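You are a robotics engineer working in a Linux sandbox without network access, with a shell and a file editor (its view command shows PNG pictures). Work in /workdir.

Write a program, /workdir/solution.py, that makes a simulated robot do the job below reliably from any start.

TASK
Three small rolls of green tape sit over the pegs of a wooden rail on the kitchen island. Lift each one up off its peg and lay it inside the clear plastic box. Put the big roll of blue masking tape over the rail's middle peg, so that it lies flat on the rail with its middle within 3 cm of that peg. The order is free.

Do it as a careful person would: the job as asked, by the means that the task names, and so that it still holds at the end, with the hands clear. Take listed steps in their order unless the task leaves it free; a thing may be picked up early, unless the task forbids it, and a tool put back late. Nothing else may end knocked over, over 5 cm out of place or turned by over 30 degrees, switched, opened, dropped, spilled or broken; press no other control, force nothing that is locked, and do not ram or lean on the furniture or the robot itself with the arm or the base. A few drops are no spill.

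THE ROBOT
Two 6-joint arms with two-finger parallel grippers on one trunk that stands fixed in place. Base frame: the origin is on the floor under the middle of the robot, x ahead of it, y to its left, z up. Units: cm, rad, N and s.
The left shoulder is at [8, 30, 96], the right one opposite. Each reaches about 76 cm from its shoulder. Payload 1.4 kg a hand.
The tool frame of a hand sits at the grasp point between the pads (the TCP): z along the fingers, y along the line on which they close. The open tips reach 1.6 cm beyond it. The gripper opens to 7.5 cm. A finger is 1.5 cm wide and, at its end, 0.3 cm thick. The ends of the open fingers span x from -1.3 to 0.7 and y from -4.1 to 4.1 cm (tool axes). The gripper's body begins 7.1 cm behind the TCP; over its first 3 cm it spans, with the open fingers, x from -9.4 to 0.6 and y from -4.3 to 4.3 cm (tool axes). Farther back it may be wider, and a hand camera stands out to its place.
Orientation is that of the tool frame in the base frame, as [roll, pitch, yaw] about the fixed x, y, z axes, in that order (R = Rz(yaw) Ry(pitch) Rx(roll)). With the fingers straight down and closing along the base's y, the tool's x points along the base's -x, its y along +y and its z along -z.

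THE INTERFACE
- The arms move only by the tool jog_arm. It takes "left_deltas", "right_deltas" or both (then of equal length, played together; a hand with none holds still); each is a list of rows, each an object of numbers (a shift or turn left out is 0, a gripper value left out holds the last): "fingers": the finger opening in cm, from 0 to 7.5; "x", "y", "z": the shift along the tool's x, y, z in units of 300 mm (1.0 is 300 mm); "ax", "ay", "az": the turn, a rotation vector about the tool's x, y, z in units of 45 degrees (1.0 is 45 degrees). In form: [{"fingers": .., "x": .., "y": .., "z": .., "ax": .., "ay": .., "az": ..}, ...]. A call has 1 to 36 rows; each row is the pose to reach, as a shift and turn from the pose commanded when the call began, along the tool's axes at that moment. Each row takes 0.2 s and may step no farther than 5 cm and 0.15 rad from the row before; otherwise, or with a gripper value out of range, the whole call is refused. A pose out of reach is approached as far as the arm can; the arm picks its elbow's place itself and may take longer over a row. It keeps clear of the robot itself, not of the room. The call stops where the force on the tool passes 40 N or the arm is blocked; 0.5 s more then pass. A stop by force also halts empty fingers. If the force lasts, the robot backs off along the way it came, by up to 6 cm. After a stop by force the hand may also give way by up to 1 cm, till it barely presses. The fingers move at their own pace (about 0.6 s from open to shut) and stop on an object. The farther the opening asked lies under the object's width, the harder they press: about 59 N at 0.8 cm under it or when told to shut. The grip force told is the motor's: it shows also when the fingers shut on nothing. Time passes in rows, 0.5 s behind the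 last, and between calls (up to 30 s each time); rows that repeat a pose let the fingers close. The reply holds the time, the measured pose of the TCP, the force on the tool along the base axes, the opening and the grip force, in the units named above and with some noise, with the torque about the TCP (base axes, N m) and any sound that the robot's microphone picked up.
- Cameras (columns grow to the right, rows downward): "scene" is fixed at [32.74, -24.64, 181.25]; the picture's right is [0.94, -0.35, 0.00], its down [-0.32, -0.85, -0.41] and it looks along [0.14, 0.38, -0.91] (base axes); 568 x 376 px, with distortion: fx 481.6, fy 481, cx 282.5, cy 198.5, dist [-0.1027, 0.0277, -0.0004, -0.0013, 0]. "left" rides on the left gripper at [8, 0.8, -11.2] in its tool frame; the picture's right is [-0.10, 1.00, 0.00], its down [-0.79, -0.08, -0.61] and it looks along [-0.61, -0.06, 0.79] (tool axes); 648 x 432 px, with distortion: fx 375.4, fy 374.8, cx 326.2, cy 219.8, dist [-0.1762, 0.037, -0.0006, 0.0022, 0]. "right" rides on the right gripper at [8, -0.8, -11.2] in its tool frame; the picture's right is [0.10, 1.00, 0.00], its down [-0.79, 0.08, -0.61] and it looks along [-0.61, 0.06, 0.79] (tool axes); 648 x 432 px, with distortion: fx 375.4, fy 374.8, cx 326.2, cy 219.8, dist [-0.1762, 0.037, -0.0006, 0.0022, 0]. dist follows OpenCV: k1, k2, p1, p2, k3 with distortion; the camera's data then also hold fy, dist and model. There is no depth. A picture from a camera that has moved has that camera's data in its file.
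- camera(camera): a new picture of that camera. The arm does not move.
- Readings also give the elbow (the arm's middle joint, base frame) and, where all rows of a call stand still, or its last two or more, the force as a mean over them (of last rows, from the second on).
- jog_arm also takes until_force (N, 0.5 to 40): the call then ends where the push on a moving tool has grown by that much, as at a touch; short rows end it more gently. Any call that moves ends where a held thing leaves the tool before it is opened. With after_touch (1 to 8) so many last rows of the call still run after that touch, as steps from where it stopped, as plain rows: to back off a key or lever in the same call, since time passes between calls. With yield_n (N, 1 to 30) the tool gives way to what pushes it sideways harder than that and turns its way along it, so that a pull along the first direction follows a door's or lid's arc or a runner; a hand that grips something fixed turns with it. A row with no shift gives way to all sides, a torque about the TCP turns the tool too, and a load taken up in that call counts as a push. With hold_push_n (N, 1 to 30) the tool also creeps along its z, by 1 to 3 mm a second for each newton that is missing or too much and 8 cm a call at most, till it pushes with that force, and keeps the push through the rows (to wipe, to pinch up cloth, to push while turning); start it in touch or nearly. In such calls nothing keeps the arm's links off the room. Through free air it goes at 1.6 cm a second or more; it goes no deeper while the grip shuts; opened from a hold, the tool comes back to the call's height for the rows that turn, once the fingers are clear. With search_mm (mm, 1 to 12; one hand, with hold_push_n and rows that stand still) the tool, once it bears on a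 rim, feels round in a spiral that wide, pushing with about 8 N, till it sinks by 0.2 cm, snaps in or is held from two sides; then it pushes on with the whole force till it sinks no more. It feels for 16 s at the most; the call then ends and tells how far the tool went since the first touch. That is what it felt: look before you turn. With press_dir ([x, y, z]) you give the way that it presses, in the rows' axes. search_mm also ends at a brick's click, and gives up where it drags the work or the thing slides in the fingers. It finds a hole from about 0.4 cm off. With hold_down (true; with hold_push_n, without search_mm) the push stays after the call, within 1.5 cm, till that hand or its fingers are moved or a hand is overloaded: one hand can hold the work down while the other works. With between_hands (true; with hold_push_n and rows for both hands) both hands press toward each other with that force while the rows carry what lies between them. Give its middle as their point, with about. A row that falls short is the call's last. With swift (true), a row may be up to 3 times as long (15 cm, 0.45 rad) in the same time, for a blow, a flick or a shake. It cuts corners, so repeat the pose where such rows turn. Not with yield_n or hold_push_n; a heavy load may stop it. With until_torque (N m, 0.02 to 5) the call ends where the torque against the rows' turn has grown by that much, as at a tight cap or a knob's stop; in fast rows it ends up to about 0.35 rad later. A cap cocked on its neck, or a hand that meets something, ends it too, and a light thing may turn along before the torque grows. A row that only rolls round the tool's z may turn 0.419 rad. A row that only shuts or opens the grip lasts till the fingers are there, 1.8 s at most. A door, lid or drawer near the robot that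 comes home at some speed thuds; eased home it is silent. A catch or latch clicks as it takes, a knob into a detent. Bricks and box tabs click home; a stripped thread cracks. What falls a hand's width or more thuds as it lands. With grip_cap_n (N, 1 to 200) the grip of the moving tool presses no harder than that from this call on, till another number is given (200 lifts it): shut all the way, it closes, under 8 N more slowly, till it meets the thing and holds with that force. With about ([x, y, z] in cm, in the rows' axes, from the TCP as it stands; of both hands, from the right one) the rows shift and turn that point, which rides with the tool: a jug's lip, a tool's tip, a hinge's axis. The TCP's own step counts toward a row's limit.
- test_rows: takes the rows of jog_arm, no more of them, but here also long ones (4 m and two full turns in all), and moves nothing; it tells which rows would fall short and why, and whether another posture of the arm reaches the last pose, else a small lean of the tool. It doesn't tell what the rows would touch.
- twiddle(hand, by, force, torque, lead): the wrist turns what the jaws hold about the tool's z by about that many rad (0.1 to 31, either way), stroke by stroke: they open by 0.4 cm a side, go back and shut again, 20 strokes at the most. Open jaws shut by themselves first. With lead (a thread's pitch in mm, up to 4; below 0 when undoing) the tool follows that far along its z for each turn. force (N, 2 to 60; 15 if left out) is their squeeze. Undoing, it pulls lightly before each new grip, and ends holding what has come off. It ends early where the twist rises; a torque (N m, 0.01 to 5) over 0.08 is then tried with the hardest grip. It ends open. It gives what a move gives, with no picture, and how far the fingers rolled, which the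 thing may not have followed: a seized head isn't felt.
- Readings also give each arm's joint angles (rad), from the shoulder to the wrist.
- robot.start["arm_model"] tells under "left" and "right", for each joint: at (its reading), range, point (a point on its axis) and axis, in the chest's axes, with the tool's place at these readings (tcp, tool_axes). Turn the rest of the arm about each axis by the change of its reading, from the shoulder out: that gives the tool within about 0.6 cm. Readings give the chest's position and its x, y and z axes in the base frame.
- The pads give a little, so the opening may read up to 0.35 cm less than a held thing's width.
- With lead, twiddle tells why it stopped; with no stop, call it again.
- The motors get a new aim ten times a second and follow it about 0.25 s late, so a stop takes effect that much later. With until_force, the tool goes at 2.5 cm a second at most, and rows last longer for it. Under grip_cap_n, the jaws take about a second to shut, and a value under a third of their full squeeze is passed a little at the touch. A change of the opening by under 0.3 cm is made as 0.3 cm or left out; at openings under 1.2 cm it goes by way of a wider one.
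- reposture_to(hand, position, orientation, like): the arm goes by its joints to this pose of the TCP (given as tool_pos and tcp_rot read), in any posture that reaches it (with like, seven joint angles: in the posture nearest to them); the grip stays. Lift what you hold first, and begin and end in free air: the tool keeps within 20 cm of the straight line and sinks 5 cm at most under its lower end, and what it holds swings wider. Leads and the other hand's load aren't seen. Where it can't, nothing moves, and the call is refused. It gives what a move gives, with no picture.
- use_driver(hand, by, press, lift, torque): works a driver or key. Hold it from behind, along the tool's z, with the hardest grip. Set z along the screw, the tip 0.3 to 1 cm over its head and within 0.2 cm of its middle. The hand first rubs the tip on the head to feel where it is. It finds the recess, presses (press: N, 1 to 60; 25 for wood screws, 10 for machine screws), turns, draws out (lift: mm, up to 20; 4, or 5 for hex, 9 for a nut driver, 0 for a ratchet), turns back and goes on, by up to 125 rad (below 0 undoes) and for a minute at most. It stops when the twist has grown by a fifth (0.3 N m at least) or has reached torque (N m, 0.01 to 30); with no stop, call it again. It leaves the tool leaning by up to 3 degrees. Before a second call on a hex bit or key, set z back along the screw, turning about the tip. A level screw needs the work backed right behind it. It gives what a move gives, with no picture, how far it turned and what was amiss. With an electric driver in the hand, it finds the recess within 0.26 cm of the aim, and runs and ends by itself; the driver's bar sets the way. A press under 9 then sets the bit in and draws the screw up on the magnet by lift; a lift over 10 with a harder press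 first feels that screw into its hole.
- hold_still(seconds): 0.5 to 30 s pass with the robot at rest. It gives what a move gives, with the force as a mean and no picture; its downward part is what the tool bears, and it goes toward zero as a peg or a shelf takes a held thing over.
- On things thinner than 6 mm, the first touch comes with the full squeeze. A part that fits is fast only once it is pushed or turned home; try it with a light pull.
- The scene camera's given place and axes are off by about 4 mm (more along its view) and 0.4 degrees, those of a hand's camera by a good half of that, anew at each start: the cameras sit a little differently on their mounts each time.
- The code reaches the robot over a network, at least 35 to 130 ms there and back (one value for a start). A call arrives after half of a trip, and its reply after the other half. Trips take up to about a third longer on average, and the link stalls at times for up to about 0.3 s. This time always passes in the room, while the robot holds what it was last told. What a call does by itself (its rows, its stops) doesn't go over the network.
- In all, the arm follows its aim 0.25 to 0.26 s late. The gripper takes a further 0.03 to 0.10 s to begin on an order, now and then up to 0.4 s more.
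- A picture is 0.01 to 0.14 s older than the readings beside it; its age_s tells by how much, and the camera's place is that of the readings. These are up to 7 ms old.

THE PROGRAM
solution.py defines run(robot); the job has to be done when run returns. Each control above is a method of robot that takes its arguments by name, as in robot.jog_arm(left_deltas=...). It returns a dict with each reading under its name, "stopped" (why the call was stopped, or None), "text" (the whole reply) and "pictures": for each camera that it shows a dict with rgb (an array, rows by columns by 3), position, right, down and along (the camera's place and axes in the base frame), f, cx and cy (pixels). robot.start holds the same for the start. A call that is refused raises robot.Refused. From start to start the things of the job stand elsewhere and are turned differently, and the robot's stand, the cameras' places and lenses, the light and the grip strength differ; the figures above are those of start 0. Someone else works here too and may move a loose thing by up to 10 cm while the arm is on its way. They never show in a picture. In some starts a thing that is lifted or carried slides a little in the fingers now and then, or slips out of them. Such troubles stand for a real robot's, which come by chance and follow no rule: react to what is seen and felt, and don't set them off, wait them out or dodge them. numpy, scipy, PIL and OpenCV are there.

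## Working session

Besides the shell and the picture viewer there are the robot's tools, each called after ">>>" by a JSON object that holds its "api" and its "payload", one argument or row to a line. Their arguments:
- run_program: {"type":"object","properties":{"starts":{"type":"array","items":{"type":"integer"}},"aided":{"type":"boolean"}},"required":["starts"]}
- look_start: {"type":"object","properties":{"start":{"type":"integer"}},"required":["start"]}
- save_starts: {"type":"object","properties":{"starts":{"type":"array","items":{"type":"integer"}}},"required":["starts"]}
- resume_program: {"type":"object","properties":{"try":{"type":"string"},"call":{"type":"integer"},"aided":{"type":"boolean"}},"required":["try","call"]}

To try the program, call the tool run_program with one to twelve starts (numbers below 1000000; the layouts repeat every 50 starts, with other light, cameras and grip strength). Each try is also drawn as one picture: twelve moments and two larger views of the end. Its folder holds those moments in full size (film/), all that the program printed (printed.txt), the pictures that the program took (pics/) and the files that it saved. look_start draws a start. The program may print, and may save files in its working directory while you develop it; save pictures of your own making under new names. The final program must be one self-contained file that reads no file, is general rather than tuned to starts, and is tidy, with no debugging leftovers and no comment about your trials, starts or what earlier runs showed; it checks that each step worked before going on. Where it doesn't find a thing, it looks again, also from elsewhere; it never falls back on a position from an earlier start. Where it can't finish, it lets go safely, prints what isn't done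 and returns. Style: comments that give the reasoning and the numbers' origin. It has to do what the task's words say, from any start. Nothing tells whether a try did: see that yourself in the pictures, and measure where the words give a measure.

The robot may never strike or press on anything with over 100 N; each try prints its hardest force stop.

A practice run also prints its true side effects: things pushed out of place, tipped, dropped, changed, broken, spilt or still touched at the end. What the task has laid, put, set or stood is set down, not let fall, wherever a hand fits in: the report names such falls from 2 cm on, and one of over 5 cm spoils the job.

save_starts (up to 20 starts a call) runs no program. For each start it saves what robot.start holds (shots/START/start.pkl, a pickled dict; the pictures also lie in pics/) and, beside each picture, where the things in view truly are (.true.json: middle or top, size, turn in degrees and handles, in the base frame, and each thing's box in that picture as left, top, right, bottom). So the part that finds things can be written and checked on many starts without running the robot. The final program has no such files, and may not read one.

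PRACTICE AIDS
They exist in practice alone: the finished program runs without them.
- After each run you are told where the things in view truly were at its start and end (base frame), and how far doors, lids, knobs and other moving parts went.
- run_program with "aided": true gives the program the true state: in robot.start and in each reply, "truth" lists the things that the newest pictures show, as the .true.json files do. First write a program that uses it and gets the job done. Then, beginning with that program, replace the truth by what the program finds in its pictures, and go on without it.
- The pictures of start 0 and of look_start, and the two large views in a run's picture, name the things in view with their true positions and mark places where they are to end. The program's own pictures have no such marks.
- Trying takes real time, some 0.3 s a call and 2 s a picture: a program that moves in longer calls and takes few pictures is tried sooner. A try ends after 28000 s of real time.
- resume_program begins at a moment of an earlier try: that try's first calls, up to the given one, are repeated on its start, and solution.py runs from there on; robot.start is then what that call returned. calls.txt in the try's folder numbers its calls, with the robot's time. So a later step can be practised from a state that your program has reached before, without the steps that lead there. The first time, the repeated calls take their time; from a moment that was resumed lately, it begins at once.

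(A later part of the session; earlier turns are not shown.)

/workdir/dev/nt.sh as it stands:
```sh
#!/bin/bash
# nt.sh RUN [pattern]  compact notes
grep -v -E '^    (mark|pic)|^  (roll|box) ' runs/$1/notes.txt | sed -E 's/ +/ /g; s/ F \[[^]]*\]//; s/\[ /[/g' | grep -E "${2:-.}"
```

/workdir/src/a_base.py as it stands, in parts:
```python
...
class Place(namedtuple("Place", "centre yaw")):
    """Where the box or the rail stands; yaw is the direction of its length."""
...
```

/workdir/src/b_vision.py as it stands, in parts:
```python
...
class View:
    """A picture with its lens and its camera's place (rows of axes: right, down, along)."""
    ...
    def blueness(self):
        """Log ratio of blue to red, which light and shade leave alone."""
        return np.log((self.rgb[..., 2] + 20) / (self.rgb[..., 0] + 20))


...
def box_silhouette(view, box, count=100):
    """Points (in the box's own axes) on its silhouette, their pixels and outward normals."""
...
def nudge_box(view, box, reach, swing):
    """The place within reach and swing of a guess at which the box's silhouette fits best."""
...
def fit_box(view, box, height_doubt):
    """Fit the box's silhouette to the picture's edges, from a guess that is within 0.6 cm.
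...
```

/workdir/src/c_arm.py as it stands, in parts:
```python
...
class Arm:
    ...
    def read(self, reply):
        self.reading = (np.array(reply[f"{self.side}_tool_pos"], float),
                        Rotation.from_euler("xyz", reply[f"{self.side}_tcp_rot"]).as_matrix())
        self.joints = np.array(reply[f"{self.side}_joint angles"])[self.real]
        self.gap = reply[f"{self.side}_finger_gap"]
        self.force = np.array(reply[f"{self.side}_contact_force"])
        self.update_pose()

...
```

```bash
cd /workdir && cat src/e_plan.py src/f_task.py dev/dbg.py build.sh
```

```text
# ---------------------------------------------------------------- planning

# A way to take a roll. The tool's point pad is put out from the roll's axis along the closing
# line and up from its middle. The fingers come down at opening, shut to about width and let go
# at release. The hand would like to lean by pitch.
Grip = namedtuple("Grip", "pad out up opening width release pitch")
ACROSS = Grip(np.array([0.0, 0.0, 0.9]), 0.0, 0.2, 7.5, 6.05, 7.5, 0.5)
# A finger is a wedge that points straight down when the hand leans by 0.33 rad. It goes 1.35 cm
# into a green roll, starting in the middle of the hole, and 2.3 cm into the blue one.
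GREEN_WALL = Grip(np.array([-0.4, 0.0, 0.55]), 2.3, GREEN.half, 4.2, 1.55, 2.6, 0.33)
BLUE_WALL = Grip(np.array([-0.65, 0.0, -0.4]), 4.15, BLUE.half, 3.8, 1.1, 2.8, 0.33)

PITCHES = np.radians(np.arange(5, 66, 5))           # of the hand against the roll's axis
SWINGS = np.radians(np.arange(-100, 101, 10))       # about that axis, from the shoulder's bearing
LEANS = np.radians([-20, -10, 0, 10, 20])           # of hand and roll together, away from the shoulder

# A hold: the tool's place and axes in the roll's frame (origin in its middle, z along its axis).
Hold = namedtuple("Hold", "tcp axes")
Goal = namedtuple("Goal", "point cost")             # point: under the middle of the roll
# frame: the axes of the roll's frame where it is taken or laid.
Plan = namedtuple("Plan", "cost arm hold frame goal")


def carry_height(roll):
    """Height of a carried roll's middle: 2 cm clear of the pegs, the highest things about."""
    return PEG_TOP + 2.0 + roll.half


def finger_points(gap):
    """Points on the edges of both fingers, in tool axes."""
    z = np.arange(1.6, -7.2, -0.5)
    back = np.interp(-z, [-1.6, 0, 3, 7.1], [-0.7, -1.7, -4.2, -9.4])
    thickness = np.interp(-z, [-1.6, 0, 3, 6], [0.3, 0.45, 1.2, 2.2])
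    return np.vstack([np.column_stack([x, side * (gap / 2 + out), z])
                      for x in (0.65 + 0 * z, (back + 0.65) / 2, back)
                      for side in (1, -1) for out in (0 * z, thickness)])


# Balls (x, y, z, radius) round the camera, its mount and the front of the gripper's body.
BULK = np.array([[8.0, y, -11.2, 1.8] for y in (-0.8, 0.8)] + [[4.5, 0.0, -12.5, 2.0]]
                + [[x, y, -8.1, 1.0] for x in (-8.4, -4.0, 0.4) for y in (-4, -2, 0, 2, 4)])


def rate(arm, scene, roll, centre, tcps, axes, gap):
    """Cost of tool poses that take or leave a roll at centre; inf where they won't do."""
    shape = tcps.shape[:-1]
    tcps, axes = tcps.reshape(-1, 3), axes.reshape(-1, 3, 3)
    cost = np.zeros(len(tcps))
    # The hand must reach the pose and rise from it without turning. A nearly straight elbow
    # follows small corrections badly.
    for lift in (carry_height(roll) - centre[2], 0.0):
        fit = np.isfinite(cost)
        elbow = arm.solve_all(tcps[fit] + lift * UP, axes[fit])[:, 2] + arm.error[2]
        cost[fit] += np.where(np.isnan(elbow), np.inf, np.maximum(1.0 - elbow, 0) ** 2)
    fit = np.isfinite(cost)
    if fit.any():
        rooms = hand_room(scene, roll, centre, tcps[fit], axes[fit], gap)
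        cost[fit] += np.where(rooms.min(0) > 0.2, (np.maximum(1.5 - rooms, 0) ** 2).sum(0), np.inf)
    return cost.reshape(shape)


def hand_room(scene, roll, centre, tcps, axes, gap):
    """For each obstacle and each pose, the least distance between the hand and that obstacle."""
    fingers, bulk = (tcps[:, None] + points @ axes.swapaxes(1, 2) for points in (finger_points(gap), BULK[:, :3]))
    rooms = [(bulk[..., 2] - BULK[:, 3] - TABLE).min(1)]
    boxed = scene.in_box(centre)
    for block in scene.blocks():
        room = (block.distance(bulk) - BULK[:, 3]).min(1)
        # The fingers needn't keep off the roll itself, its peg or whatever it lies on.
        in_the_way = block.top > centre[2] - roll.half + 0.5 and apart(block.place.centre, centre) > 1.8
        if boxed and block.place is scene.box:
            # The light box and the rolls in it give way, so the fingers may come closer to them.
            room = np.minimum(room, scene.room_in_box(fingers).min(1) + 0.5)
        elif in_the_way and block.distance(centre) < 12:
            room = np.minimum(room, block.distance(fingers).min(1) + (1.0 if boxed else 0.0))
        rooms.append(room)
    if not boxed and scene.on_map(scene.to_things, centre[None], 0.0)[0] > roll.radius:
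        # On a bare spot, mind the things that aren't of the job too; the mallet is 4 cm high.
        beside = scene.on_map(scene.to_things, bulk, 20.0)
        rooms.append((np.maximum(beside, bulk[..., 2] - TABLE - 4) - BULK[:, 3]).min(1))
    return np.array(rooms)


def holds_of(grip, side):
    """The holds of a grip, one for each pitch; side tells which wall lies between the fingers."""
    axes = hand_axes(0.0, PITCHES)
    return Hold(np.array([0.0, side * grip.out, grip.up]) - axes @ grip.pad, axes)


def rate_frames(arm, scene, roll, centres, frames, holds, gap):
    """Best cost of each hold over frames (by lean and swing), and the frames that give it."""
    tcps = centres[:, None, None] + holds.tcp @ frames.swapaxes(-1, -2)
    cost = rate(arm, scene, roll, centres[len(centres) // 2], tcps, frames[:, :, None] @ holds.axes, gap)
    # A roll that is let go with its edge down still drops by the rest of the way.
    drop = centres[:, 2] - centres[:, 2].min()
    cost = (cost + 0.2 * SWINGS[:, None] ** 2 + 1.2 * drop[:, None, None] ** 2).reshape(-1, len(holds.tcp))
    return cost.min(0), frames.reshape(-1, 3, 3)[cost.argmin(0)]


def rate_taking(arm, scene, seen, holds, gap):
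    frames = tipping(seen.axis) @ turn(np.outer(arm.bearing(seen.centre) + SWINGS, UP))
    return rate_frames(arm, scene, seen.roll, seen.centre[None], frames[None], holds, gap)


def rate_laying(arm, scene, roll, goal, holds, gap):
    bearing = arm.bearing(goal.point)
    leans = turn(np.outer(LEANS, heading(bearing - np.pi / 2)))
    frames = leans[:, None] @ turn(np.outer(bearing + SWINGS, UP))
    centres = goal.point + np.outer(half_height(roll, leans[:, :, 2]), UP)
    cost, frames = rate_frames(arm, scene, roll, centres, frames, holds, gap)
    return cost + goal.cost, frames


def reaches(arm, roll, points, pitch):
    """Whether an arm can hold a roll at carrying height over each point, pointing straight out."""
    tcps = points * [1, 1, 0] + (carry_height(roll) + roll.half) * UP
    return ~np.isnan(arm.solve_all(tcps, hand_axes(arm.bearing(points), pitch))[:, 0])


def cheapest(arm, roll, goals):
    """The goals worth rating for an arm; it reaches farthest with the hand well forward."""
    points = np.array([goal.point for goal in goals]).reshape(-1, 3)
    near = reaches(arm, roll, points, np.radians(70)) | reaches(arm, roll, points, np.radians(30))
    return sorted((goal for goal, fit in zip(goals, near) if fit), key=lambda goal: goal.cost)[:40]


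def plan_taking(arms, scene, seen, grip, goals):
    """The cheapest way to take a roll such that it can be laid at one of the goals, or None."""
    best = Plan(np.inf, None, None, None, None)
    for arm, side in product(arms, (1, -1) if grip.out else (1,)):
        holds = holds_of(grip, side)
        taking, frames = rate_taking(arm, scene, seen, holds, grip.opening)
        taking += (PITCHES - grip.pitch) ** 2
        for goal in cheapest(arm, seen.roll, goals):
            worth = np.flatnonzero(taking + goal.cost < best.cost)
            if not len(worth):
                break
            some = Hold(holds.tcp[worth], holds.axes[worth])
            total = taking[worth] + rate_laying(arm, scene, seen.roll, goal, some, grip.release)[0]
            if total.min() < best.cost:
                i = worth[total.argmin()]
                best = Plan(total.min(), arm, Hold(holds.tcp[i], holds.axes[i]), frames[i], goal)
    return best if best.arm else None


def hardship(arms, scene, seen, grip):
    """How hard a roll is to take at all."""
    return min(rate_taking(arm, scene, seen, holds_of(grip, 1), grip.opening)[0].min() for arm in arms)


def plan_laying(arm, scene, roll, hold, gap, goals):
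    """The cheapest way to lay a roll that is in the hand at one of the goals, or None."""
    best = Plan(np.inf, None, None, None, None)
    for goal in cheapest(arm, roll, goals):
        if goal.cost < best.cost:
            cost, frames = rate_laying(arm, scene, roll, goal, Hold(hold.tcp[None], hold.axes[None]), gap)
            if cost[0] < best.cost:
                best = Plan(cost[0], arm, hold, frames[0], goal)
    return best if best.arm else None


def box_goals(scene):
    """Two rolls fit side by side on the box's floor; the third goes on top of them."""
    inside = [seen.centre for seen in scene.rolls if scene.in_box(seen.centre)]
    ends = [at_height(scene.box.centre, BOX_FLOOR) + way * 3.5 * heading(scene.box.yaw) for way in (1, -1)]
    free = [end for end in ends if all(apart(end, centre) > 2 * GREEN.radius - 0.4 for centre in inside)]
    stacks = [at_height(centre, centre[2] + GREEN.half) for centre in inside]
    if len(inside) > 1:
        stacks = [at_height(np.mean(inside, 0), max(stack[2] for stack in stacks))]
    places = [(end, 0.0) for end in free] + [(stack, 4.0 if free else 0.0) for stack in stacks]
    # Where the hand can't get all the way down, the roll is let go a little higher.
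    return [Goal(point + drop * UP, cost + 2 * drop ** 2) for point, cost in places for drop in (0, 1, 2, 3)]


def island_goals(scene, roll, near):
    """Free spots to set a roll down; the more room and the nearer to a point, the cheaper."""
    spots = scene.grid[::4, ::4].reshape(-1, 3)
    room = np.min([block.distance(spots + UP) for block in scene.blocks()]
                  + [scene.on_map(scene.to_things, spots, 0.0)], 0) - roll.radius
    edge = scene.on_map(scene.to_edge, spots, 0.0) - roll.radius
    cost = 0.2 * np.maximum(3.5 - room, 0) ** 2 + 0.2 * np.maximum(4 - edge, 0) ** 2
    cost += 0.02 * np.linalg.norm(spots - near, axis=1)
    return [Goal(spot, total) for spot, total, fit in zip(spots, cost, (room > 1.5) & (edge > 1.5)) if fit]


def staging_goals(arms, scene, near):
    """Free spots for a green roll, each with the cost of bringing it from there into the box."""
    goals = island_goals(scene, GREEN, near)
    spots = np.array([goal.point for goal in goals]).reshape(-1, 3)
    onward = np.full(len(goals), np.inf)
    for arm in arms:
        boxing = np.min([np.full(len(PITCHES), np.inf)]
                        + [rate_laying(arm, scene, GREEN, goal, holds_of(GREEN_WALL, side), GREEN_WALL.release)[0]
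                           for goal in cheapest(arm, GREEN, box_goals(scene))[:4] for side in (1, -1)], 0)
        # 1.5 cm farther out, so that a roll which lands a little off is still within reach.
        farther = spots + 1.5 * heading(arm.bearing(spots))
        for pitch, cost in zip(PITCHES, boxing + (PITCHES - GREEN_WALL.pitch) ** 2):
            if np.isfinite(cost):
                onward = np.where(reaches(arm, GREEN, farther, pitch), np.minimum(onward, cost), onward)
    return [Goal(goal.point, goal.cost + cost) for goal, cost in zip(goals, onward) if np.isfinite(cost)]


# ---------------------------------------------------------------- the job

class Job:
    """Looks at the scene, moves one roll, and looks again, till nothing is left to do."""

    HOVER = 3.5         # over a grasp, the fingertips are then 1 cm or more above the roll
    SQUEEZE = 40        # N; firm for rolls of a few grams, and it leaves them round

    def __init__(self, robot):
        self.robot = robot
        self.arms = [Arm(robot, side) for side in ("left", "right")]
        self.scene = None
        self.load = None                    # (arm, roll, grip, hold) while a roll is in a hand

    # ---- looking

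    def park(self, arm):
        """Up and out to the side, where the arm hides nothing from the scene camera."""
        if arm.tcp[2] < 98.5:
            arm.shift_to(at_height(arm.tcp, 100.5), step=2.5)
        out = np.sign(arm.pivots[0, 1])
        rest = np.array([24.0, 46.0 * out, 104.0])
        if norm(arm.tcp - rest) > 5:
            arm.swing_to(rest, hand_axes(0.8 * out, 0.45), fingers=Arm.OPEN)

    def survey(self):
        for arm in self.arms:
            self.park(arm)
        view = View(self.robot.camera(camera="scene")["pictures"]["scene"])
        rail = self.scene.rail if self.scene else find_rail(view)
        if rail is None:
            raise Trouble("the rail with its three rolls isn't seen")
        self.scene = Scene(view, rail)
        tell(self.robot)  # DBG

    def watch(self, arm, point, azimuth):
        """Look at a point from well above everything, with the hand as steep as it can be."""
        pitches = np.radians(np.arange(20, 61, 5))
        for way in (azimuth, arm.bearing(point)):
            # The camera sees best what lies a little ahead of the fingers.
            tcps = at_height(point, 102.0) - np.outer(4 + 8 * pitches, heading(way))
            axes = hand_axes(way, pitches)
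            fit = np.flatnonzero(~np.isnan(arm.solve_all(tcps, axes)[:, 0]))
            if len(fit):
                arm.swing_to(tcps[fit[0]], axes[fit[0]], fingers=Arm.OPEN)
                return arm.sight(self.scene.rolls)
        raise Trouble("no place to look from is within reach")

    @staticmethod
    def confirm(view, guess, reach):
        """A roll as a hand's view shows it near a guess; one that is nearly flat is flat."""
        seen = find_roll(view, guess, reach)
        note("   confirm", seen.centre, seen.centre - guess.centre, seen.axis[:2], seen.support)  # DBG
        if seen.support < 0.55:
            raise Trouble(f"the {guess.roll.name} isn't where it was expected")
        return seen._replace(axis=UP) if tilt_of(seen.axis) < 0.09 else seen

    @staticmethod
    def measure_hold(arm, view, roll, hold):
        """How the roll sits in the fingers now; it may have slid since it was last seen."""
        frame = arm.axes @ hold.axes.T
        guess = Sighting(roll, arm.tcp - frame @ hold.tcp, frame[:, 2], 0.0)
        seen = find_roll(view, guess, 1.8)
        note("   hold", (seen.centre - guess.centre) @ frame, (seen.axis @ frame)[:2], seen.support, "gap", arm.gap)  # DBG
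        if seen.support < 0.5:
            return hold
        forward = np.cross(arm.axes[:, 1], seen.axis)
        frame = np.column_stack([forward, np.cross(seen.axis, forward), norm(forward) * seen.axis]) / norm(forward)
        return Hold((arm.tcp - seen.centre) @ frame, frame.T @ arm.axes)

    def find_box(self, view):
        """Put the box, and what is in it, where a hand's view shows it."""
        old = self.scene.box
        box, support = fit_box(view, nudge_box(view, old, 2.5, 0.2), 0.3)
        note("   box seen", box.centre - old.centre, np.degrees(box.yaw - old.yaw), support)  # DBG
        # A box that was moved far can still match with one side; that gives about 0.5.
        if support < (0.5 if apart(box.centre, old.centre) < 0.8 else 0.7):
            raise Trouble("the box isn't where it was expected")
        self.scene.move_box(Place(at_height(box.centre, BOX_RIM), box.yaw))

    # ---- taking and laying

    def take(self, target, grip, goals):
        """Take a roll and lift it; returns the arm and its hold."""
        plan = plan_taking(self.arms, self.scene, target, grip, goals)
        if plan is None:
            raise Trouble(f"no hand can take the {target.roll.name}")
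        arm = plan.arm
        view = self.watch(arm, target.centre, np.arctan2(*plan.frame[1::-1, 0]))
        if not arm.taught:
            raise Trouble("the hand's camera sees none of the rolls")
        seen = self.confirm(view, target, 2.4)
        # What the arm can reach is only known now that its error is.
        plan = plan_taking([arm], self.scene, target._replace(axis=seen.axis), grip, goals)
        if plan is None:
            raise Trouble(f"the {target.roll.name} is out of this hand's reach")
        note("TAKE", arm.side, target.roll.name, target.centre, "cost", plan.cost, "hold", plan.hold.tcp, "pitch", np.degrees(np.arccos(-plan.hold.axes[2, 2])), "az", np.degrees(np.arctan2(*plan.frame[1::-1, 0])), "goal", plan.goal.point)  # DBG
        axes, offset = plan.frame @ plan.hold.axes, plan.frame @ plan.hold.tcp
        lift = (carry_height(seen.roll) - seen.centre[2]) * UP
        arm.swing_to(seen.centre + offset + lift, axes, fingers=grip.opening, grip_cap_n=self.SQUEEZE)
        for _ in range(3):
            arm.settle(seen.centre + offset + self.HOVER * UP, axes, within=0.25, tries=2)
            seen = self.confirm(arm.sight(self.scene.rolls), seen, 1.5)
            if apart(seen.centre + offset, arm.tcp) < 0.35:
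                break
        arm.lower_to(seen.centre + offset, axes)
        # The joints' play shifts the hand as it comes down, and a finger may nudge the roll.
        seen = self.confirm(arm.look(), seen, 1.2)
        arm.settle(seen.centre + offset, axes, within=0.25, tries=2)
        miss = arm.tcp - seen.centre - offset
        note("   grasp miss", miss @ plan.frame)  # DBG
        if miss[2] > 0.7 or norm(miss) > 1.0:
            raise Trouble("the fingers don't get down round the roll")
        arm.set_fingers(0.0, rows=7)
        if abs(arm.gap - grip.width) > 0.6:
            arm.set_fingers(grip.opening)
            raise Trouble("the fingers didn't close on the roll as they should")
        self.scene.rolls = [other for other in self.scene.rolls if other is not target]
        self.load = (arm, seen.roll, grip, plan.hold)
        top = arm.tcp + lift
        arm.shift_to(top, step=1.0)
        arm.settle(top, axes, within=0.6, tries=1)
        self.check_grip(arm)
        return arm, self.measure_hold(arm, arm.look(), seen.roll, plan.hold)

    def check_grip(self, arm):
        if arm.gap < 0.5:
            self.load = None
            raise Trouble("the roll has slipped out of the fingers")

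    def lay(self, arm, roll, grip, hold, goals, boxed=False):
        """Carry the roll that is in the hand to one of the goals, set it down and draw back."""
        def aim(plan, hold):
            centre = plan.goal.point + half_height(roll, plan.frame[:, 2]) * UP
            return (centre + plan.frame @ hold.tcp, plan.frame @ hold.axes,
                    (carry_height(roll) - plan.goal.point[2] - roll.half) * UP)

        def choose(goals):
            plan = plan_laying(arm, self.scene, roll, hold, grip.release, goals)
            if plan is None:
                raise Trouble(f"the {roll.name} can't be laid from this hold")
            note("LAY", plan.goal.point, "cost", plan.cost, "tilt", np.degrees(tilt_of(plan.frame[:, 2])), "az", np.degrees(np.arctan2(*plan.frame[1::-1, 0])))  # DBG
            return plan

        plan = choose(goals)
        if boxed:
            # From right above, the box's near side is out of the picture.
            tcp, axes, lift = aim(plan, hold)
            arm.swing_to(tcp + lift + UP - 4 * at_height(plan.frame[:, 0], 0), axes)
            self.check_grip(arm)
            self.find_box(arm.sight(self.scene.rolls))
            plan = choose(box_goals(self.scene))
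        tcp, axes, lift = aim(plan, hold)
        arm.swing_to(tcp + lift, axes)
        self.check_grip(arm)
        view = arm.sight(self.scene.rolls)
        hold = self.measure_hold(arm, view, roll, hold)
        if boxed:
            old = self.scene.box
            self.find_box(view)
            plan = plan._replace(goal=Goal(self.scene.box.carry(plan.goal.point, old), 0.0))
        tcp, axes, lift = aim(plan, hold)
        arm.settle(tcp + lift - 0.5 * UP, axes, within=0.25, tries=2)
        # Aiming a little too low makes sure of the touch; the soft joints press with 1 or 2 N.
        arm.lower_to(tcp - 0.3 * UP, axes)
        self.check_grip(arm)
        note("   lay miss", (arm.tcp - tcp) @ plan.frame, "lag", arm.lag())  # DBG
        if arm.tcp[2] - tcp[2] > (2.2 if boxed else 1.2):
            arm.shift_to(tcp + lift, step=1.0)
            raise Trouble("something is in the way under the roll")
        arm.relax()
        arm.look()  # DBG
        arm.set_fingers(max(grip.release, min(arm.gap + 1.0, Arm.OPEN)))
        self.load = None
        arm.shift_to(at_height(arm.tcp, tcp[2] + lift[2] + 0.5), step=1.0)
        return plan

    def unload(self):
        """Set a roll that is still in a hand down on a spot that is seen to be free now."""
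        arm, roll, grip, hold = self.load
        view = View(self.robot.camera(camera="scene")["pictures"]["scene"])
        fresh = Scene(view, self.scene.rail)
        fresh.box = fresh.box or self.scene.box
        fresh.rolls = [seen for seen in fresh.rolls if apart(view.behind(seen.centre, arm.tcp[2]), arm.tcp) > 7]
        self.scene = fresh
        self.lay(arm, roll, grip, hold, island_goals(fresh, roll, arm.tcp))

    # ---- the steps

    def next_step(self):
        """Make one move; returns False if there is none left to make."""
        scene = self.scene
        greens = [seen for seen in scene.rolls if seen.roll is GREEN and not scene.in_box(seen.centre)]
        lying = [seen for seen in greens if not scene.over_rail(seen.centre)]
        blues = [seen for seen in scene.rolls if seen.roll is BLUE]
        if lying:
            arm, hold = self.take(lying[0], GREEN_WALL, box_goals(scene))
            plan = self.lay(arm, GREEN, GREEN_WALL, hold, box_goals(scene), boxed=True)
            self.watch(arm, plan.goal.point, arm.bearing(plan.goal.point))
        elif greens:
            target = min(greens, key=lambda seen: hardship(self.arms, scene, seen, ACROSS))
            goals = staging_goals(self.arms, scene, target.centre)
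            arm, hold = self.take(target, ACROSS, goals)
            self.lay(arm, GREEN, ACROSS, hold, goals)
        elif blues and apart(blues[0].centre, scene.rail.centre) > 2:
            goals = [Goal(scene.rail.centre, 0.0)]
            arm, hold = self.take(blues[0], BLUE_WALL, goals)
            self.lay(arm, BLUE, BLUE_WALL, hold, goals)
            self.watch(arm, scene.rail.centre, arm.bearing(scene.rail.centre))
        else:
            return False
        return True


def run(robot):
    job = Job(robot)
    troubles = 0
    for _ in range(14):
        try:
            if job.load:
                job.unload()
            job.survey()
            if not job.next_step():
                break
        except Trouble as trouble:
            note("TROUBLE", trouble)  # DBG
            print(trouble)
            troubles += 1
            if troubles > 3:
                return
import pickle as _pk
np.set_printoptions(precision=2, suppress=True, linewidth=200)
_LOG=[]; _F=open('notes.txt','w')
def note(*a):
    print(*[('%.2f'%x if isinstance(x,(float,np.floating)) else x) for x in a],file=_F,flush=True)
class _Spy:
    def __init__(s,r): s.r=r; s.start=r.start; s.Refused=r.Refused; s.n=0; s.truth=r.start.get('truth')
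    def __getattr__(s,n):
        f=getattr(s.r,n)
        def g(**k):
            o=f(**k); s.n+=1
            if n=='camera':
                note('    pic',k['camera'],'call',s.n)
                if 'truth' in o: s.truth=o['truth']
            else:
                for l in o['text'].split('\n'):
                    if not (l.startswith(('left_','right_','chest','t:')) or 'joints allow' in l): note('    !!',l)
            _LOG.append((n,{a:b for a,b in k.items()},o)); return o
        return g
def tell(robot,names=('insulating tape','food box','masking tape roll')):
    if robot.truth: note('  TRUTH',*[f"{x['name'][:4]} {x['centre']} y{x['yaw']:.0f} t{x['tilt']} |" for x in robot.truth if x['name'] in names and 'centre' in x])
_run=run
def run(robot):
    try: _run(_Spy(robot))
    finally: _pk.dump([robot.start]+_LOG,open('log.pkl','wb'))
_fb=Job.find_box; _BOXES=[]
def _find_box(self,view):
    tr=[x for x in (self.robot.truth or []) if x['name']=='food box' and 'centre' in x]
    _BOXES.append(dict(rgb=view.rgb.astype(np.uint8),position=view.position,axes=view.axes,focal=view.focal,middle=view.middle,dist=view.dist,box=tuple(self.scene.box)))
    _pk.dump(_BOXES,open('boxes.pkl','wb')); return _fb(self,view)
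Job.find_box=_find_box
#!/bin/bash
# build.sh dbg|final
cd /workdir
python3 - "$1" <<'PY'
import sys,glob
s='\n\n\n'.join(open(f).read().strip('\n') for f in sorted(glob.glob('src/[a-z]_*.py')))+'\n'
if sys.argv[1]=='final': s=''.join(l for l in s.splitlines(True) if not l.rstrip().endswith('# DBG'))
else: s+=open('dev/dbg.py').read()
open('solution.py','w').write(s); compile(s,'solution.py','exec'); print(len(s.splitlines()),'lines')
PY
```

```bash
cd /workdir && dev/nt.sh 012_start0 'TRUTH|TAKE|LAY|TROUBLE|box seen|confirm|hold' | tail -n +28; ls runs/012_start0 runs/012_start0/pics | head -30
```

```text
 hold [0. 0.04 0.02] [0. -0.] 0.98 gap 1.51
LAY [45.35 -10.23 89.2 ] cost 1.05 tilt 10.00 az -45.62
 box seen [-0.51 0.22 0.36] 0.52 0.88
LAY [44.88 -10.01 89.2 ] cost 1.04 tilt 10.00 az -45.82
 hold [-0.06 0.07 0.03] [-0.01 0. ] 0.97 gap 1.51
 box seen [2.12 -1.25 -0.57] 0.30 0.51
TROUBLE the box isn't where it was expected
LAY [44. 28. 88.85] cost 0.74 tilt 0.00 az -3.01
 hold [0. 0.04 0.03] [-0. 0.] 1.00 gap 1.51
 TRUTH insu [45.5, 28.0, 89.7] y-53 t0 | insu [62.0, 3.8, 93.5] y-90 t0 | insu [62.0, 11.8, 93.5] y-90 t0 | mask [47.3, 15.0, 90.6] y176 t0 |
 confirm [44.41 28.01 89.8 ] [-0.05 0.05 0. ] [-0. 0.] 1.00
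TAKE left green roll [44.46 27.96 89.8 ] cost 1.04 hold [-0.62 2.3 1.23] pitch 30.00 az -3.03 goal [45.34 -10.24 89.2 ]
 confirm [44.38 28.07 89.83] [-0.03 0.05 0.03] [0. 0.] 1.00
 confirm [44.38 27.9 89.8 ] [0. -0.16 -0.03] [0. 0.] 0.97
 hold [-0.04 0.04 0.3 ] [-0. 0.01] 0.97 gap 1.61
LAY [45.34 -10.24 89.2 ] cost 1.16 tilt 10.00 az -55.80
 box seen [0.01 -0.1 0.46] -1.10 0.85
LAY [45.28 -10.32 89.2 ] cost 1.23 tilt 10.00 az -55.89
 hold [-0.14 0.12 -0.05] [-0. 0.] 0.98 gap 1.61
 box seen [0.33 -2.17 0.1 ] -1.83 0.60
TROUBLE the box isn't where it was expected
LAY [46. 28. 88.85] cost 0.76 tilt 0.00 az -2.86
 hold [-0.06 0.09 0.3 ] [-0. 0.01] 0.98 gap 1.61
 TRUTH insu [47.3, 28.0, 89.7] y-55 t0 | insu [62.0, 3.8, 93.5] y-90 t0 | insu [62.0, 11.8, 93.5] y-90 t0 | mask [47.3, 15.0, 90.6] y176 t0 |
 confirm [46.28 28.08 89.82] [-0.05 0.08 0.02] [-0. 0.] 0.99
TAKE left green roll [46.33 28. 89.8 ] cost 1.05 hold [-0.62 2.3 1.23] pitch 30.00 az -2.83 goal [45.35 -10.22 89.2 ]
 confirm [46.26 28.1 89.82] [-0.01 0.02 -0. ] [0. 0.] 1.00
 confirm [46.27 28.12 89.81] [0. 0.02 -0.01] [0. 0.] 0.95
 confirm [46.23 28.08 89.79] [-0.04 -0.04 -0.02] [0. 0.] 0.94
 hold [0.02 0.01 -0.01] [0.01 0. ] 0.97 gap 1.51
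LAY [45.35 -10.22 89.2 ] cost 1.05 tilt 10.00 az -45.62
 box seen [-0.5 0.13 0.31] 0.53 0.98
LAY [44.89 -10.09 89.2 ] cost 1.02 tilt 10.00 az -45.87
 hold [-0.06 0.07 -0.01] [-0.01 0. ] 0.98 gap 1.51
 box seen [0.07 -0.11 0.45] 0.22 0.80
 TRUTH insu [46.1, -10.6, 90.1] y-93 t0 | insu [62.0, 3.8, 93.5] y-90 t0 | insu [62.0, 11.8, 93.5] y-90 t0 | mask [47.3, 15.0, 90.6] y176 t0 |
 confirm [61.07 11.9 93.5 ] [0.02 0.09 -0.05] [0. 0.] 0.95
TAKE left green roll [61.05 11.82 93.55] cost 1.98 hold [-0.64 0. 0.84] pitch 45.00 az -38.28 goal [52. 6. 88.85]
 confirm [61.06 11.89 93.58] [-0. -0.02 0.08] [0. 0.] 0.87
 confirm [60.95 11.93 93.56] [-0.12 0.04 -0.03] [0. -0.] 0.81
 hold [-0.71 -0.05 0.08] [0.03 -0. ] 0.74 gap 6.05
LAY [52. 28. 88.85] cost 1.80 tilt 0.00 az -2.49
 hold [0.45 0.14 -0.26] [-0.02 0. ] 0.97 gap 6.05
TROUBLE something is in the way under the roll
runs/012_start0:
boxes.pkl
calls.txt
film
film.png
log.pkl
notes.txt
pics
printed.txt
solution.py

runs/012_start0/pics:
000_left.json
000_left.png
000_right.json
000_right.png
000_scene.json
000_scene.png
006_scene.json
006_scene.png
009_left.json
009_left.png
013_left.json
013_left.png
018_left.json
018_left.png
024_left.json
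024_left.png
026_left.json
026_left.png
```

```bash
cd /workdir && dev/nt.sh 012_start0 | tail -45; ls runs/012_start0/pics/*.png | tail -12; cat runs/012_start0/printed.txt; cat dev/mont.py
```

```text
LAY [44.89 -10.09 89.2 ] cost 1.02 tilt 10.00 az -45.87
 l 3 at [45.98 -7.5 99.95] lag [0.03 0.38 0.28] gap 1.51 
 hold [-0.06 0.07 -0.01] [-0.01 0. ] 0.98 gap 1.51
 box seen [0.07 -0.11 0.45] 0.22 0.80
 l 2 at [45.91 -8.03 99.26] lag [-0.04 0.43 0.36] gap 1.51 
 l 4 at [45.94 -8.17 97.03] lag [-0.04 0.28 0.14] gap 1.51 
 l 4 at [45.9 -8.08 94.26] lag [-0.08 0.21 -0.62] gap 1.51 
 l 4 at [46. -8.06 92.51] lag [-0.01 0.16 -0.38] gap 1.51 
 l 3 at [46.26 -8.3 92.38] lag [0.27 -0.09 0.47] gap 1.51 
 l 3 at [46.23 -8.34 92.34] lag [0.51 -0.36 1.29] gap 1.51 
 l 3 at [46.24 -8.3 92.31] lag [0.75 -0.59 2.07] gap 1.51 
 lay miss [0.37 0.02 0.44] lag [0.75 -0.59 2.07]
 l 2 at [46.17 -8.25 92.26] lag [0.02 -0.01 0.36] gap 1.51 
 l 5 at [46.15 -8.28 92.27] lag [0. -0.04 0.37] gap 2.62 
 l 9 at [46.36 -8.41 98.86] lag [-0.16 0.25 -0.96] gap 2.62 
 l 4 at [39.58 -4.32 102.5 ] lag [0.32 -0.01 0.47] gap 7.46 
 learn 3.44 [0.93] [0.24 -0.25 1.2 -1.2 -0.62 1.53] [-2.62 0.2 -0.32]
 l 21 at [24.15 46. 104.04] lag [0.15 0. 0.04] gap 7.46 
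 TRUTH insu [46.1, -10.6, 90.1] y-93 t0 | insu [62.0, 3.8, 93.5] y-90 t0 | insu [62.0, 11.8, 93.5] y-90 t0 | mask [47.3, 15.0, 90.6] y176 t0 |
 l 16 at [53.99 17.62 102.29] lag [-0.09 0.3 0.29] gap 7.46 
 learn 3.52 [0.99 0.94 0.99] [0.13 -0.76 1.03 -3.64 0.05 0.52] [-2.59 0.36 0.12]
 confirm [61.07 11.9 93.5 ] [0.02 0.09 -0.05] [0. 0.] 0.95
TAKE left green roll [61.05 11.82 93.55] cost 1.98 hold [-0.64 0. 0.84] pitch 45.00 az -38.28 goal [52. 6. 88.85]
 l 4 at [60.45 12.67 99.69] lag [-0.11 0.36 0.79] gap 7.46 
 l 2 at [60.57 12.33 97.73] lag [0. 0.36 0.71] gap 7.46 
 learn 0.47 [1. 0.99] [0.17 -0.67 1.03 -3.71 0.13 0.49] [-2.68 0.34 0.12]
 confirm [61.06 11.89 93.58] [-0. -0.02 0.08] [0. 0.] 0.87
 l 4 at [60.56 12.24 95.73] lag [0.13 0.28 0.78] gap 7.46 
 l 3 at [60.51 12.26 94.36] lag [0.14 0.23 0.73] gap 7.46 
 confirm [60.95 11.93 93.56] [-0.12 0.04 -0.03] [0. -0.] 0.81
 grasp miss [0.09 -0.02 -0.03]
 l 7 at [60.62 12.15 94.34] lag [0.25 0.12 0.71] gap 6.05 
 l 6 at [60.82 12.1 98.43] lag [0.14 0.17 0.25] gap 6.05 
 hold [-0.71 -0.05 0.08] [0.03 -0. ] 0.74 gap 6.05
LAY [52. 28. 88.85] cost 1.80 tilt 0.00 az -2.49
 l 8 at [51.71 27.34 97.13] lag [-0.37 -0.71 -1.64] gap 6.05 
 hold [0.45 0.14 -0.26] [-0.02 0. ] 0.97 gap 6.05
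 l 2 at [51.94 28.43 99.24] lag [-0.12 -0.2 -1. ] gap 6.05 
 l 2 at [51.9 28.12 99.17] lag [0.2 -0.01 -0.42] gap 6.05 
 l 4 at [51.2 28.03 97.24] lag [-0.1 0.08 -0.34] gap 6.05 
 l 4 at [51.91 27.9 96.91] lag [0.36 0.04 1.29] gap 6.05 
 l 4 at [52.14 27.78 96.86] lag [1.02 -0.12 3.21] gap 6.05 
 lay miss [0.53 -0.12 6.04] lag [1.02 -0.12 3.21]
 l 4 at [51.77 27.88 96.9 ] lag [1.03 -0.15 1.03] gap 6.05 
TROUBLE something is in the way under the roll
runs/012_start0/pics/189_left.png
runs/012_start0/pics/193_left.png
runs/012_start0/pics/196_left.png
runs/012_start0/pics/198_left.png
runs/012_start0/pics/207_left.png
runs/012_start0/pics/212_left.png
runs/012_start0/pics/214_scene.png
runs/012_start0/pics/216_left.png
runs/012_start0/pics/219_left.png
runs/012_start0/pics/223_left.png
runs/012_start0/pics/226_left.png
runs/012_start0/pics/228_left.png
the box isn't where it was expected
the box isn't where it was expected
the box isn't where it was expected
something is in the way under the roll
import sys,cv2,numpy as np,glob,os
def mont(files,out,cols=3,w=648,h=432):
    ims=[]
    for f in files:
        im=cv2.resize(cv2.imread(f),(w,h),interpolation=cv2.INTER_AREA); cv2.putText(im,os.path.basename(f)[:-4],(5,20),0,0.6,(0,0,255),2); ims.append(im)
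    while len(ims)%cols: ims.append(ims[0]*0)
    cv2.imwrite(out,np.vstack([np.hstack(ims[i:i+cols]) for i in range(0,len(ims),cols)]))
if __name__=='__main__':
    d=sys.argv[1]; fs=[]
    for a in sys.argv[4:]: fs+=sorted(glob.glob(f'{d}/pics/{a}*.png'))
    w=int(sys.argv[3])
    mont(fs,'/workdir/out/m.png',int(sys.argv[2]),w,w*2//3)
```

View /workdir/runs/012_start0/film.png

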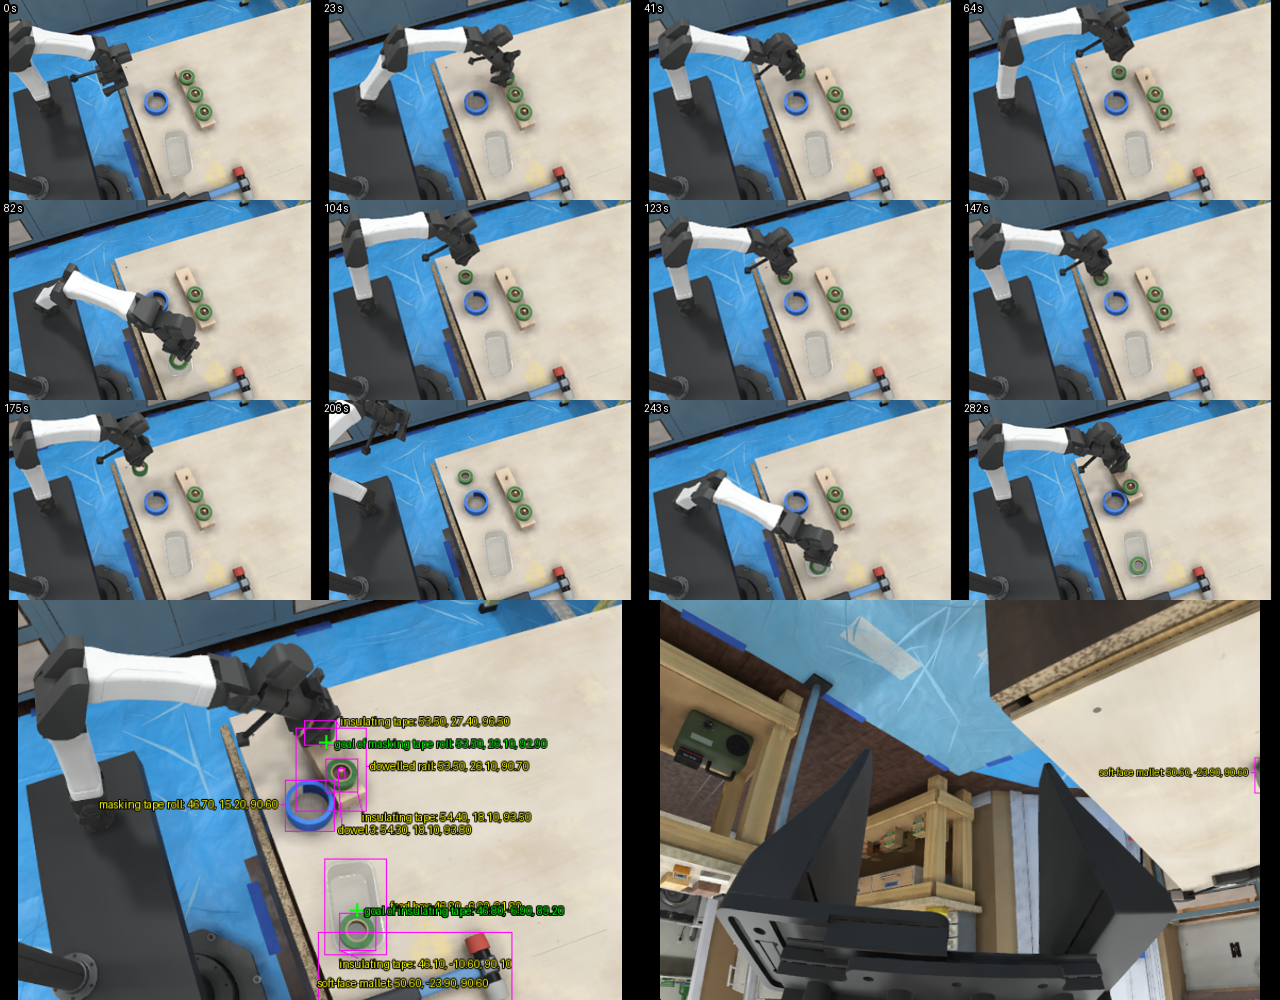

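```bash
cd /workdir && python3 dev/mont.py runs/012_start0 2 648 219_ 223_ 226_ 228_; python3 - <<'E'
import json
for f in ['shots/0/pics/000_scene.true.json']:
    d=json.load(open(f))
    print(d if not isinstance(d,list) else '\n'.join(str(x) for x in d))
E
tail -22 runs/012_start0/calls.txt | cut -c1-200
```

```text
{'time_s': 0.0, 'things': [{'name': 'insulating tape', 'centre': [62.0, 19.8, 93.5], 'size': [6.2, 6.2, 1.9], 'yaw': -90.0, 'tilt': 0, 'foot_top_z': [92.6, 94.5], 'box': [319, 131, 350, 161]}, {'name': 'food box', 'top': [47.1, -6.8, 89.2], 'size': [13.0, 5.8], 'yaw': -104.0}, {'name': 'insulating tape', 'centre': [62.0, 3.8, 93.5], 'size': [6.2, 6.2, 1.9], 'yaw': -90.0, 'tilt': 0, 'foot_top_z': [92.6, 94.5], 'box': [350, 195, 383, 228]}, {'name': 'insulating tape', 'centre': [62.0, 11.8, 93.5], 'size': [6.2, 6.2, 1.9], 'yaw': -90.0, 'tilt': 0, 'foot_top_z': [92.6, 94.5], 'box': [334, 162, 366, 193]}, {'name': 'masking tape roll', 'centre': [47.3, 15.0, 90.6], 'size': [9.4, 8.9, 3.6], 'yaw': 176.0, 'tilt': 0, 'foot_top_z': [88.8, 92.4], 'box': [254, 169, 300, 218]}, {'name': 'dowelled rail', 'centre': [62.0, 11.8, 90.7], 'size': [26.0, 6.0, 3.8], 'yaw': -90.0, 'tilt': 0, 'foot_top_z': [88.8, 92.6], 'box': [311, 126, 390, 246]}, {'name': 'food box', 'centre': [47.1, -6.8, 91.8], 'size': [16.2, 9.0, 6.1], 'yaw': -104.0, 'tilt': 0, 'foot_top_z': [88.8, 94.9], 'box': [290, 243, 347, 332]}, {'name': 'soft-face mallet', 'centre': [50.6, -23.9, 90.6], 'size': [32.4, 11.4, 3.9], 'yaw': -3.0, 'tilt': 0, 'foot_top_z': [88.5, 92.7], 'box': [338, 312, 464, 388]}, {'name': 'dowel 1', 'centre': [62.0, 19.8, 93.8], 'moves': 'slides', 'axis': [0.0, 0.0, -1.0], 'now': 0.0, 'shut_open': [-0.1, 1.5], 'box': [331, 139, 338, 151]}, {'name': 'dowel 2', 'centre': [62.0, 11.8,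 93.8], 'moves': 'slides', 'axis': [0.0, 0.0, -1.0], 'now': 0.0, 'shut_open': [-0.1, 1.5], 'box': [347, 171, 354, 182]}, {'name': 'dowel 3', 'centre': [62.0, 3.8, 93.8], 'moves': 'slides', 'axis': [0.0, 0.0, -1.0], 'now': 0.0, 'shut_open': [-0.1, 1.5], 'box': [363, 206, 370, 215]}]}
183 246.9 s camera
184 252.1 s jog_arm
185 252.2 s camera
186 259.8 s jog_arm
187 259.9 s camera
188 262.9 s jog_arm
189 263.9 s jog_arm
190 264.0 s camera
191 265.8 s jog_arm
192 267.0 s jog_arm
193 267.1 s camera
194 269.7 s jog_arm
195 271.5 s jog_arm
196 271.6 s camera
197 274.4 s jog_arm
198 274.5 s camera
199 275.8 s jog_arm
200 276.8 s jog_arm
201 278.1 s jog_arm
202 279.5 s jog_arm
203 280.9 s jog_arm
204 282.3 s jog_arm
```

View /workdir/out/m.png

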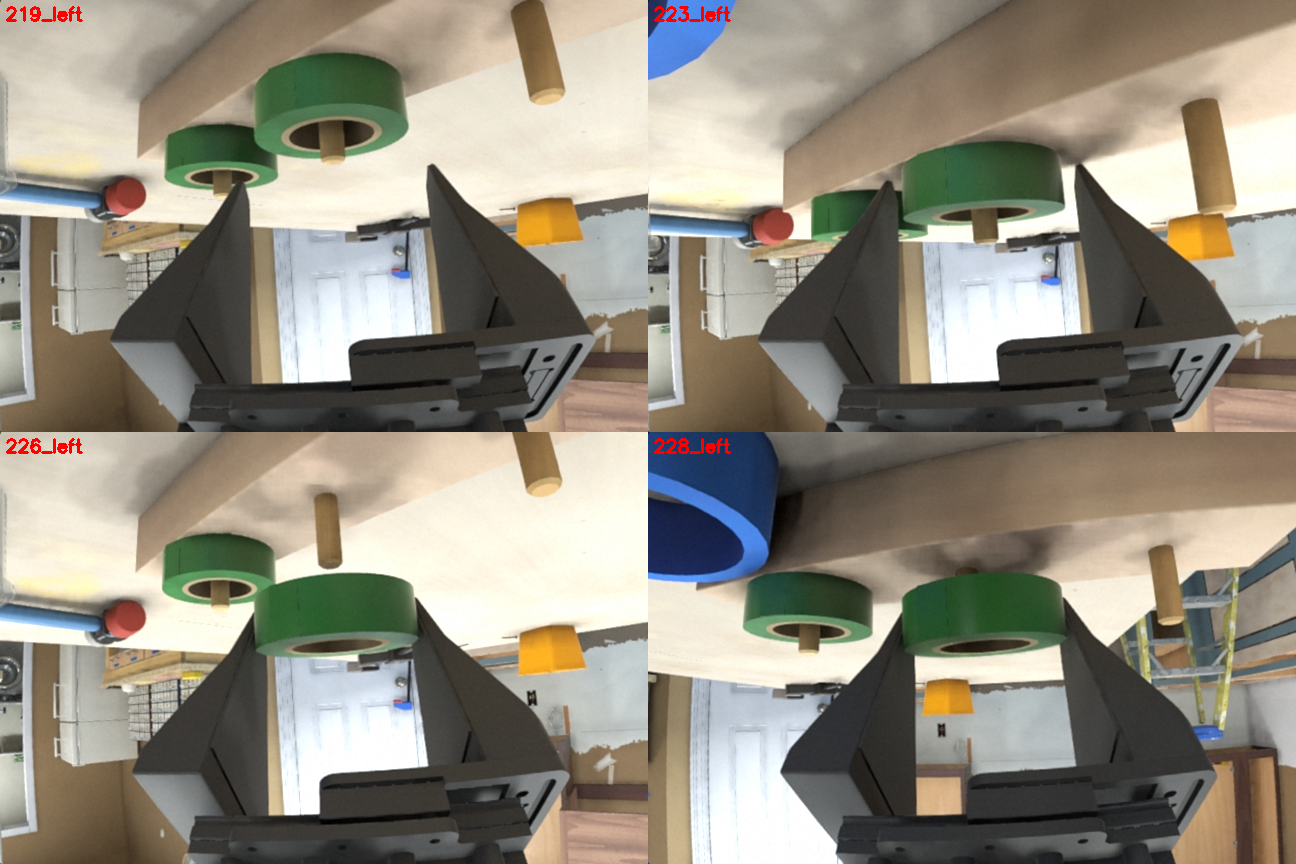

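```bash
cd /workdir && cat dev/t_box.py dev/lib.py; grep -n -E 'box seen|pic left' runs/012_start0/notes.txt | grep -B1 'box seen'
```

```text
exec(open('/workdir/dev/lib.py').read())
D=pickle.load(open('out/boxviews.pkl','rb')); V=[]
for d,p,pos,ax,b in D:
    v=View(p); v.position,v.axes=pos,ax; V.append((d,v,Place(*b)))
rng=np.random.default_rng(1); ims=[]; R=[];E=[]
for d,v,b in V:
    g=Place(b.centre+np.r_[rng.uniform(-1.5,1.5,2),0],b.yaw+rng.uniform(-.1,.1))
    f,s=fit_box(v,nudge_box(v,g,2.5,.2),.3)
    g2=Place(b.centre+5*heading(rng.uniform(0,7)),b.yaw); f2,s2=fit_box(v,nudge_box(v,g2,2.5,.2),.3)
    E.append([*(f.centre-b.centre),np.degrees(f.yaw-b.yaw),s,s2 if apart(f2.centre,b.centre)>1 else 0]); (d[9:],(f.centre-b.centre),'%.1f sup %.2f | moved %.2f err %.1f'%(np.degrees(f.yaw-b.yaw),s,s2,apart(f2.centre,b.centre)))
    pts,px,out=box_silhouette(v,f); bl=cv2.GaussianBlur(v.blueness(),(0,0),1.2); off,fall=strongest_edges(bl,px,out,8); ok=(sample(clear_of_things(v),px)>.5)&(fall>.01)
    R+=[(p[2],abs(p[0]),abs(p[1]),o/v.pixels_per_cm(f.centre+f.axes@p)) for p,o in zip(pts[ok],off[ok])]
    im=np.clip((bl-np.median(bl[:250]))*1000+100,0,255).astype(np.uint8); im=cv2.cvtColor(im,cv2.COLOR_GRAY2BGR)
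    for p in px: cv2.circle(im,tuple(np.round(p).astype(int).tolist()),1,(0,0,255),-1)
    ims.append(cv2.resize(im[:300],None,fx=.75,fy=.75))
R=np.array(R);E=np.array(E);print(np.median(E,0),E[:,4],E[:,5],np.linalg.norm(E[:,:2],axis=1),sep='\n')
for name,m in (('foot side',(R[:,0]<-5.5)&(R[:,1]<5)),('foot end',(R[:,0]<-5.5)&(R[:,2]<1.6)),('foot corner',(R[:,0]<-5.5)&(R[:,2]>2.2)&(R[:,1]>5.8)),('flank low',(R[:,0]>-5.4)&(R[:,0]<-3)),('flank high',(R[:,0]>-3)&(R[:,0]<-.5)),('rim side',(R[:,0]>-.2)&(R[:,1]<5.5)),('rim end',(R[:,0]>-.2)&(R[:,2]<2)),('rim corner',(R[:,0]>-.2)&(R[:,2]>2.6)&(R[:,1]>6.3))): print(name,m.sum(),np.percentile(R[m,3],[25,50,75]))
ims=ims[-9:]; cv2.imwrite('out/m.png',np.vstack([np.hstack(ims[i:i+3]) for i in range(0,9,3)]))
import pickle,glob,sys,os
import numpy as np
np.set_printoptions(precision=2, suppress=True, linewidth=200)
def note(*a): pass
for f in sorted(glob.glob('/workdir/src/[a-z]_*.py')): exec(compile(open(f).read(),f,'exec'))
class Fake:
    def __init__(s,start): s.start=start
def things(tr,n): return [x for x in tr if x['name']==n and 'centre' in x]
130:    pic left call 56
133:   box seen [-0.44  0.28  0.32] 0.89 0.84
136:    pic left call 58
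138:   box seen [ 1.11 -2.15 -0.53] -7.37 0.62
--
233:    pic left call 93
236:   box seen [-0.51  0.22  0.36] 0.52 0.88
239:    pic left call 95
241:   box seen [ 2.12 -1.25 -0.57] 0.30 0.51
--
336:    pic left call 130
337:   box seen [ 0.01 -0.1   0.46] -1.10 0.85
340:    pic left call 132
342:   box seen [ 0.33 -2.17  0.1 ] -1.83 0.60
--
444:    pic left call 168
447:   box seen [-0.5   0.13  0.31] 0.53 0.98
450:    pic left call 170
452:   box seen [ 0.07 -0.11  0.45] 0.22 0.80
```

```bash
cd /workdir && cat > dev/t_box2.py <<'E'
exec(open('/workdir/dev/lib.py').read())
def load(run):
    out=[]
    for b in pickle.load(open(f'runs/{run}/boxes.pkl','rb')):
        v=View.__new__(View); v.rgb=b['rgb'].astype(np.float32)
        for k in ('position','axes','focal','middle','dist'): setattr(v,k,b[k])
        br=v.rgb.max(2); v.dark=((br<90)&(br-v.rgb.min(2)<18)).astype(np.float32)
        out.append((v,Place(*b['box'])))
    return out
if __name__=='__main__':
    V=load(sys.argv[1]); ims=[]
    for i in map(int,sys.argv[2:]):
        v,b=V[i]
        f,s=fit_box(v,nudge_box(v,b,2.5,.2),.3); f2,s2=fit_box(v,b,.3)
        print(i,f.centre-b.centre,'%.2f'%s,'| direct',f2.centre-b.centre,'%.2f'%s2)
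        bl=cv2.GaussianBlur(v.blueness(),(0,0),1.2)
        im=np.clip((bl-np.median(bl[:250]))*1000+100,0,255).astype(np.uint8); im=cv2.cvtColor(im,cv2.COLOR_GRAY2BGR)
        for pl,c in ((b,(0,255,0)),(f,(0,0,255))):
            for p in box_silhouette(v,pl)[1]: cv2.circle(im,tuple(np.round(p).astype(int).tolist()),1,c,-1)
        ims.append(np.hstack([im[:330],v.rgb[:330,:,::-1].astype(np.uint8)]))
    cv2.imwrite('out/m.png',np.vstack(ims))
E
python3 dev/t_box2.py 012_start0 0 1 3
```

```text
0 [-0.44  0.27  0.32] 0.88 | direct [-0.45  0.28  0.33] 0.86
1 [ 1.12 -2.15 -0.54] 0.67 | direct [0.56 0.04 0.17] 0.48
3 [ 2.12 -1.27 -0.56] 0.50 | direct [ 0.1  -0.14  0.51] 0.83
```

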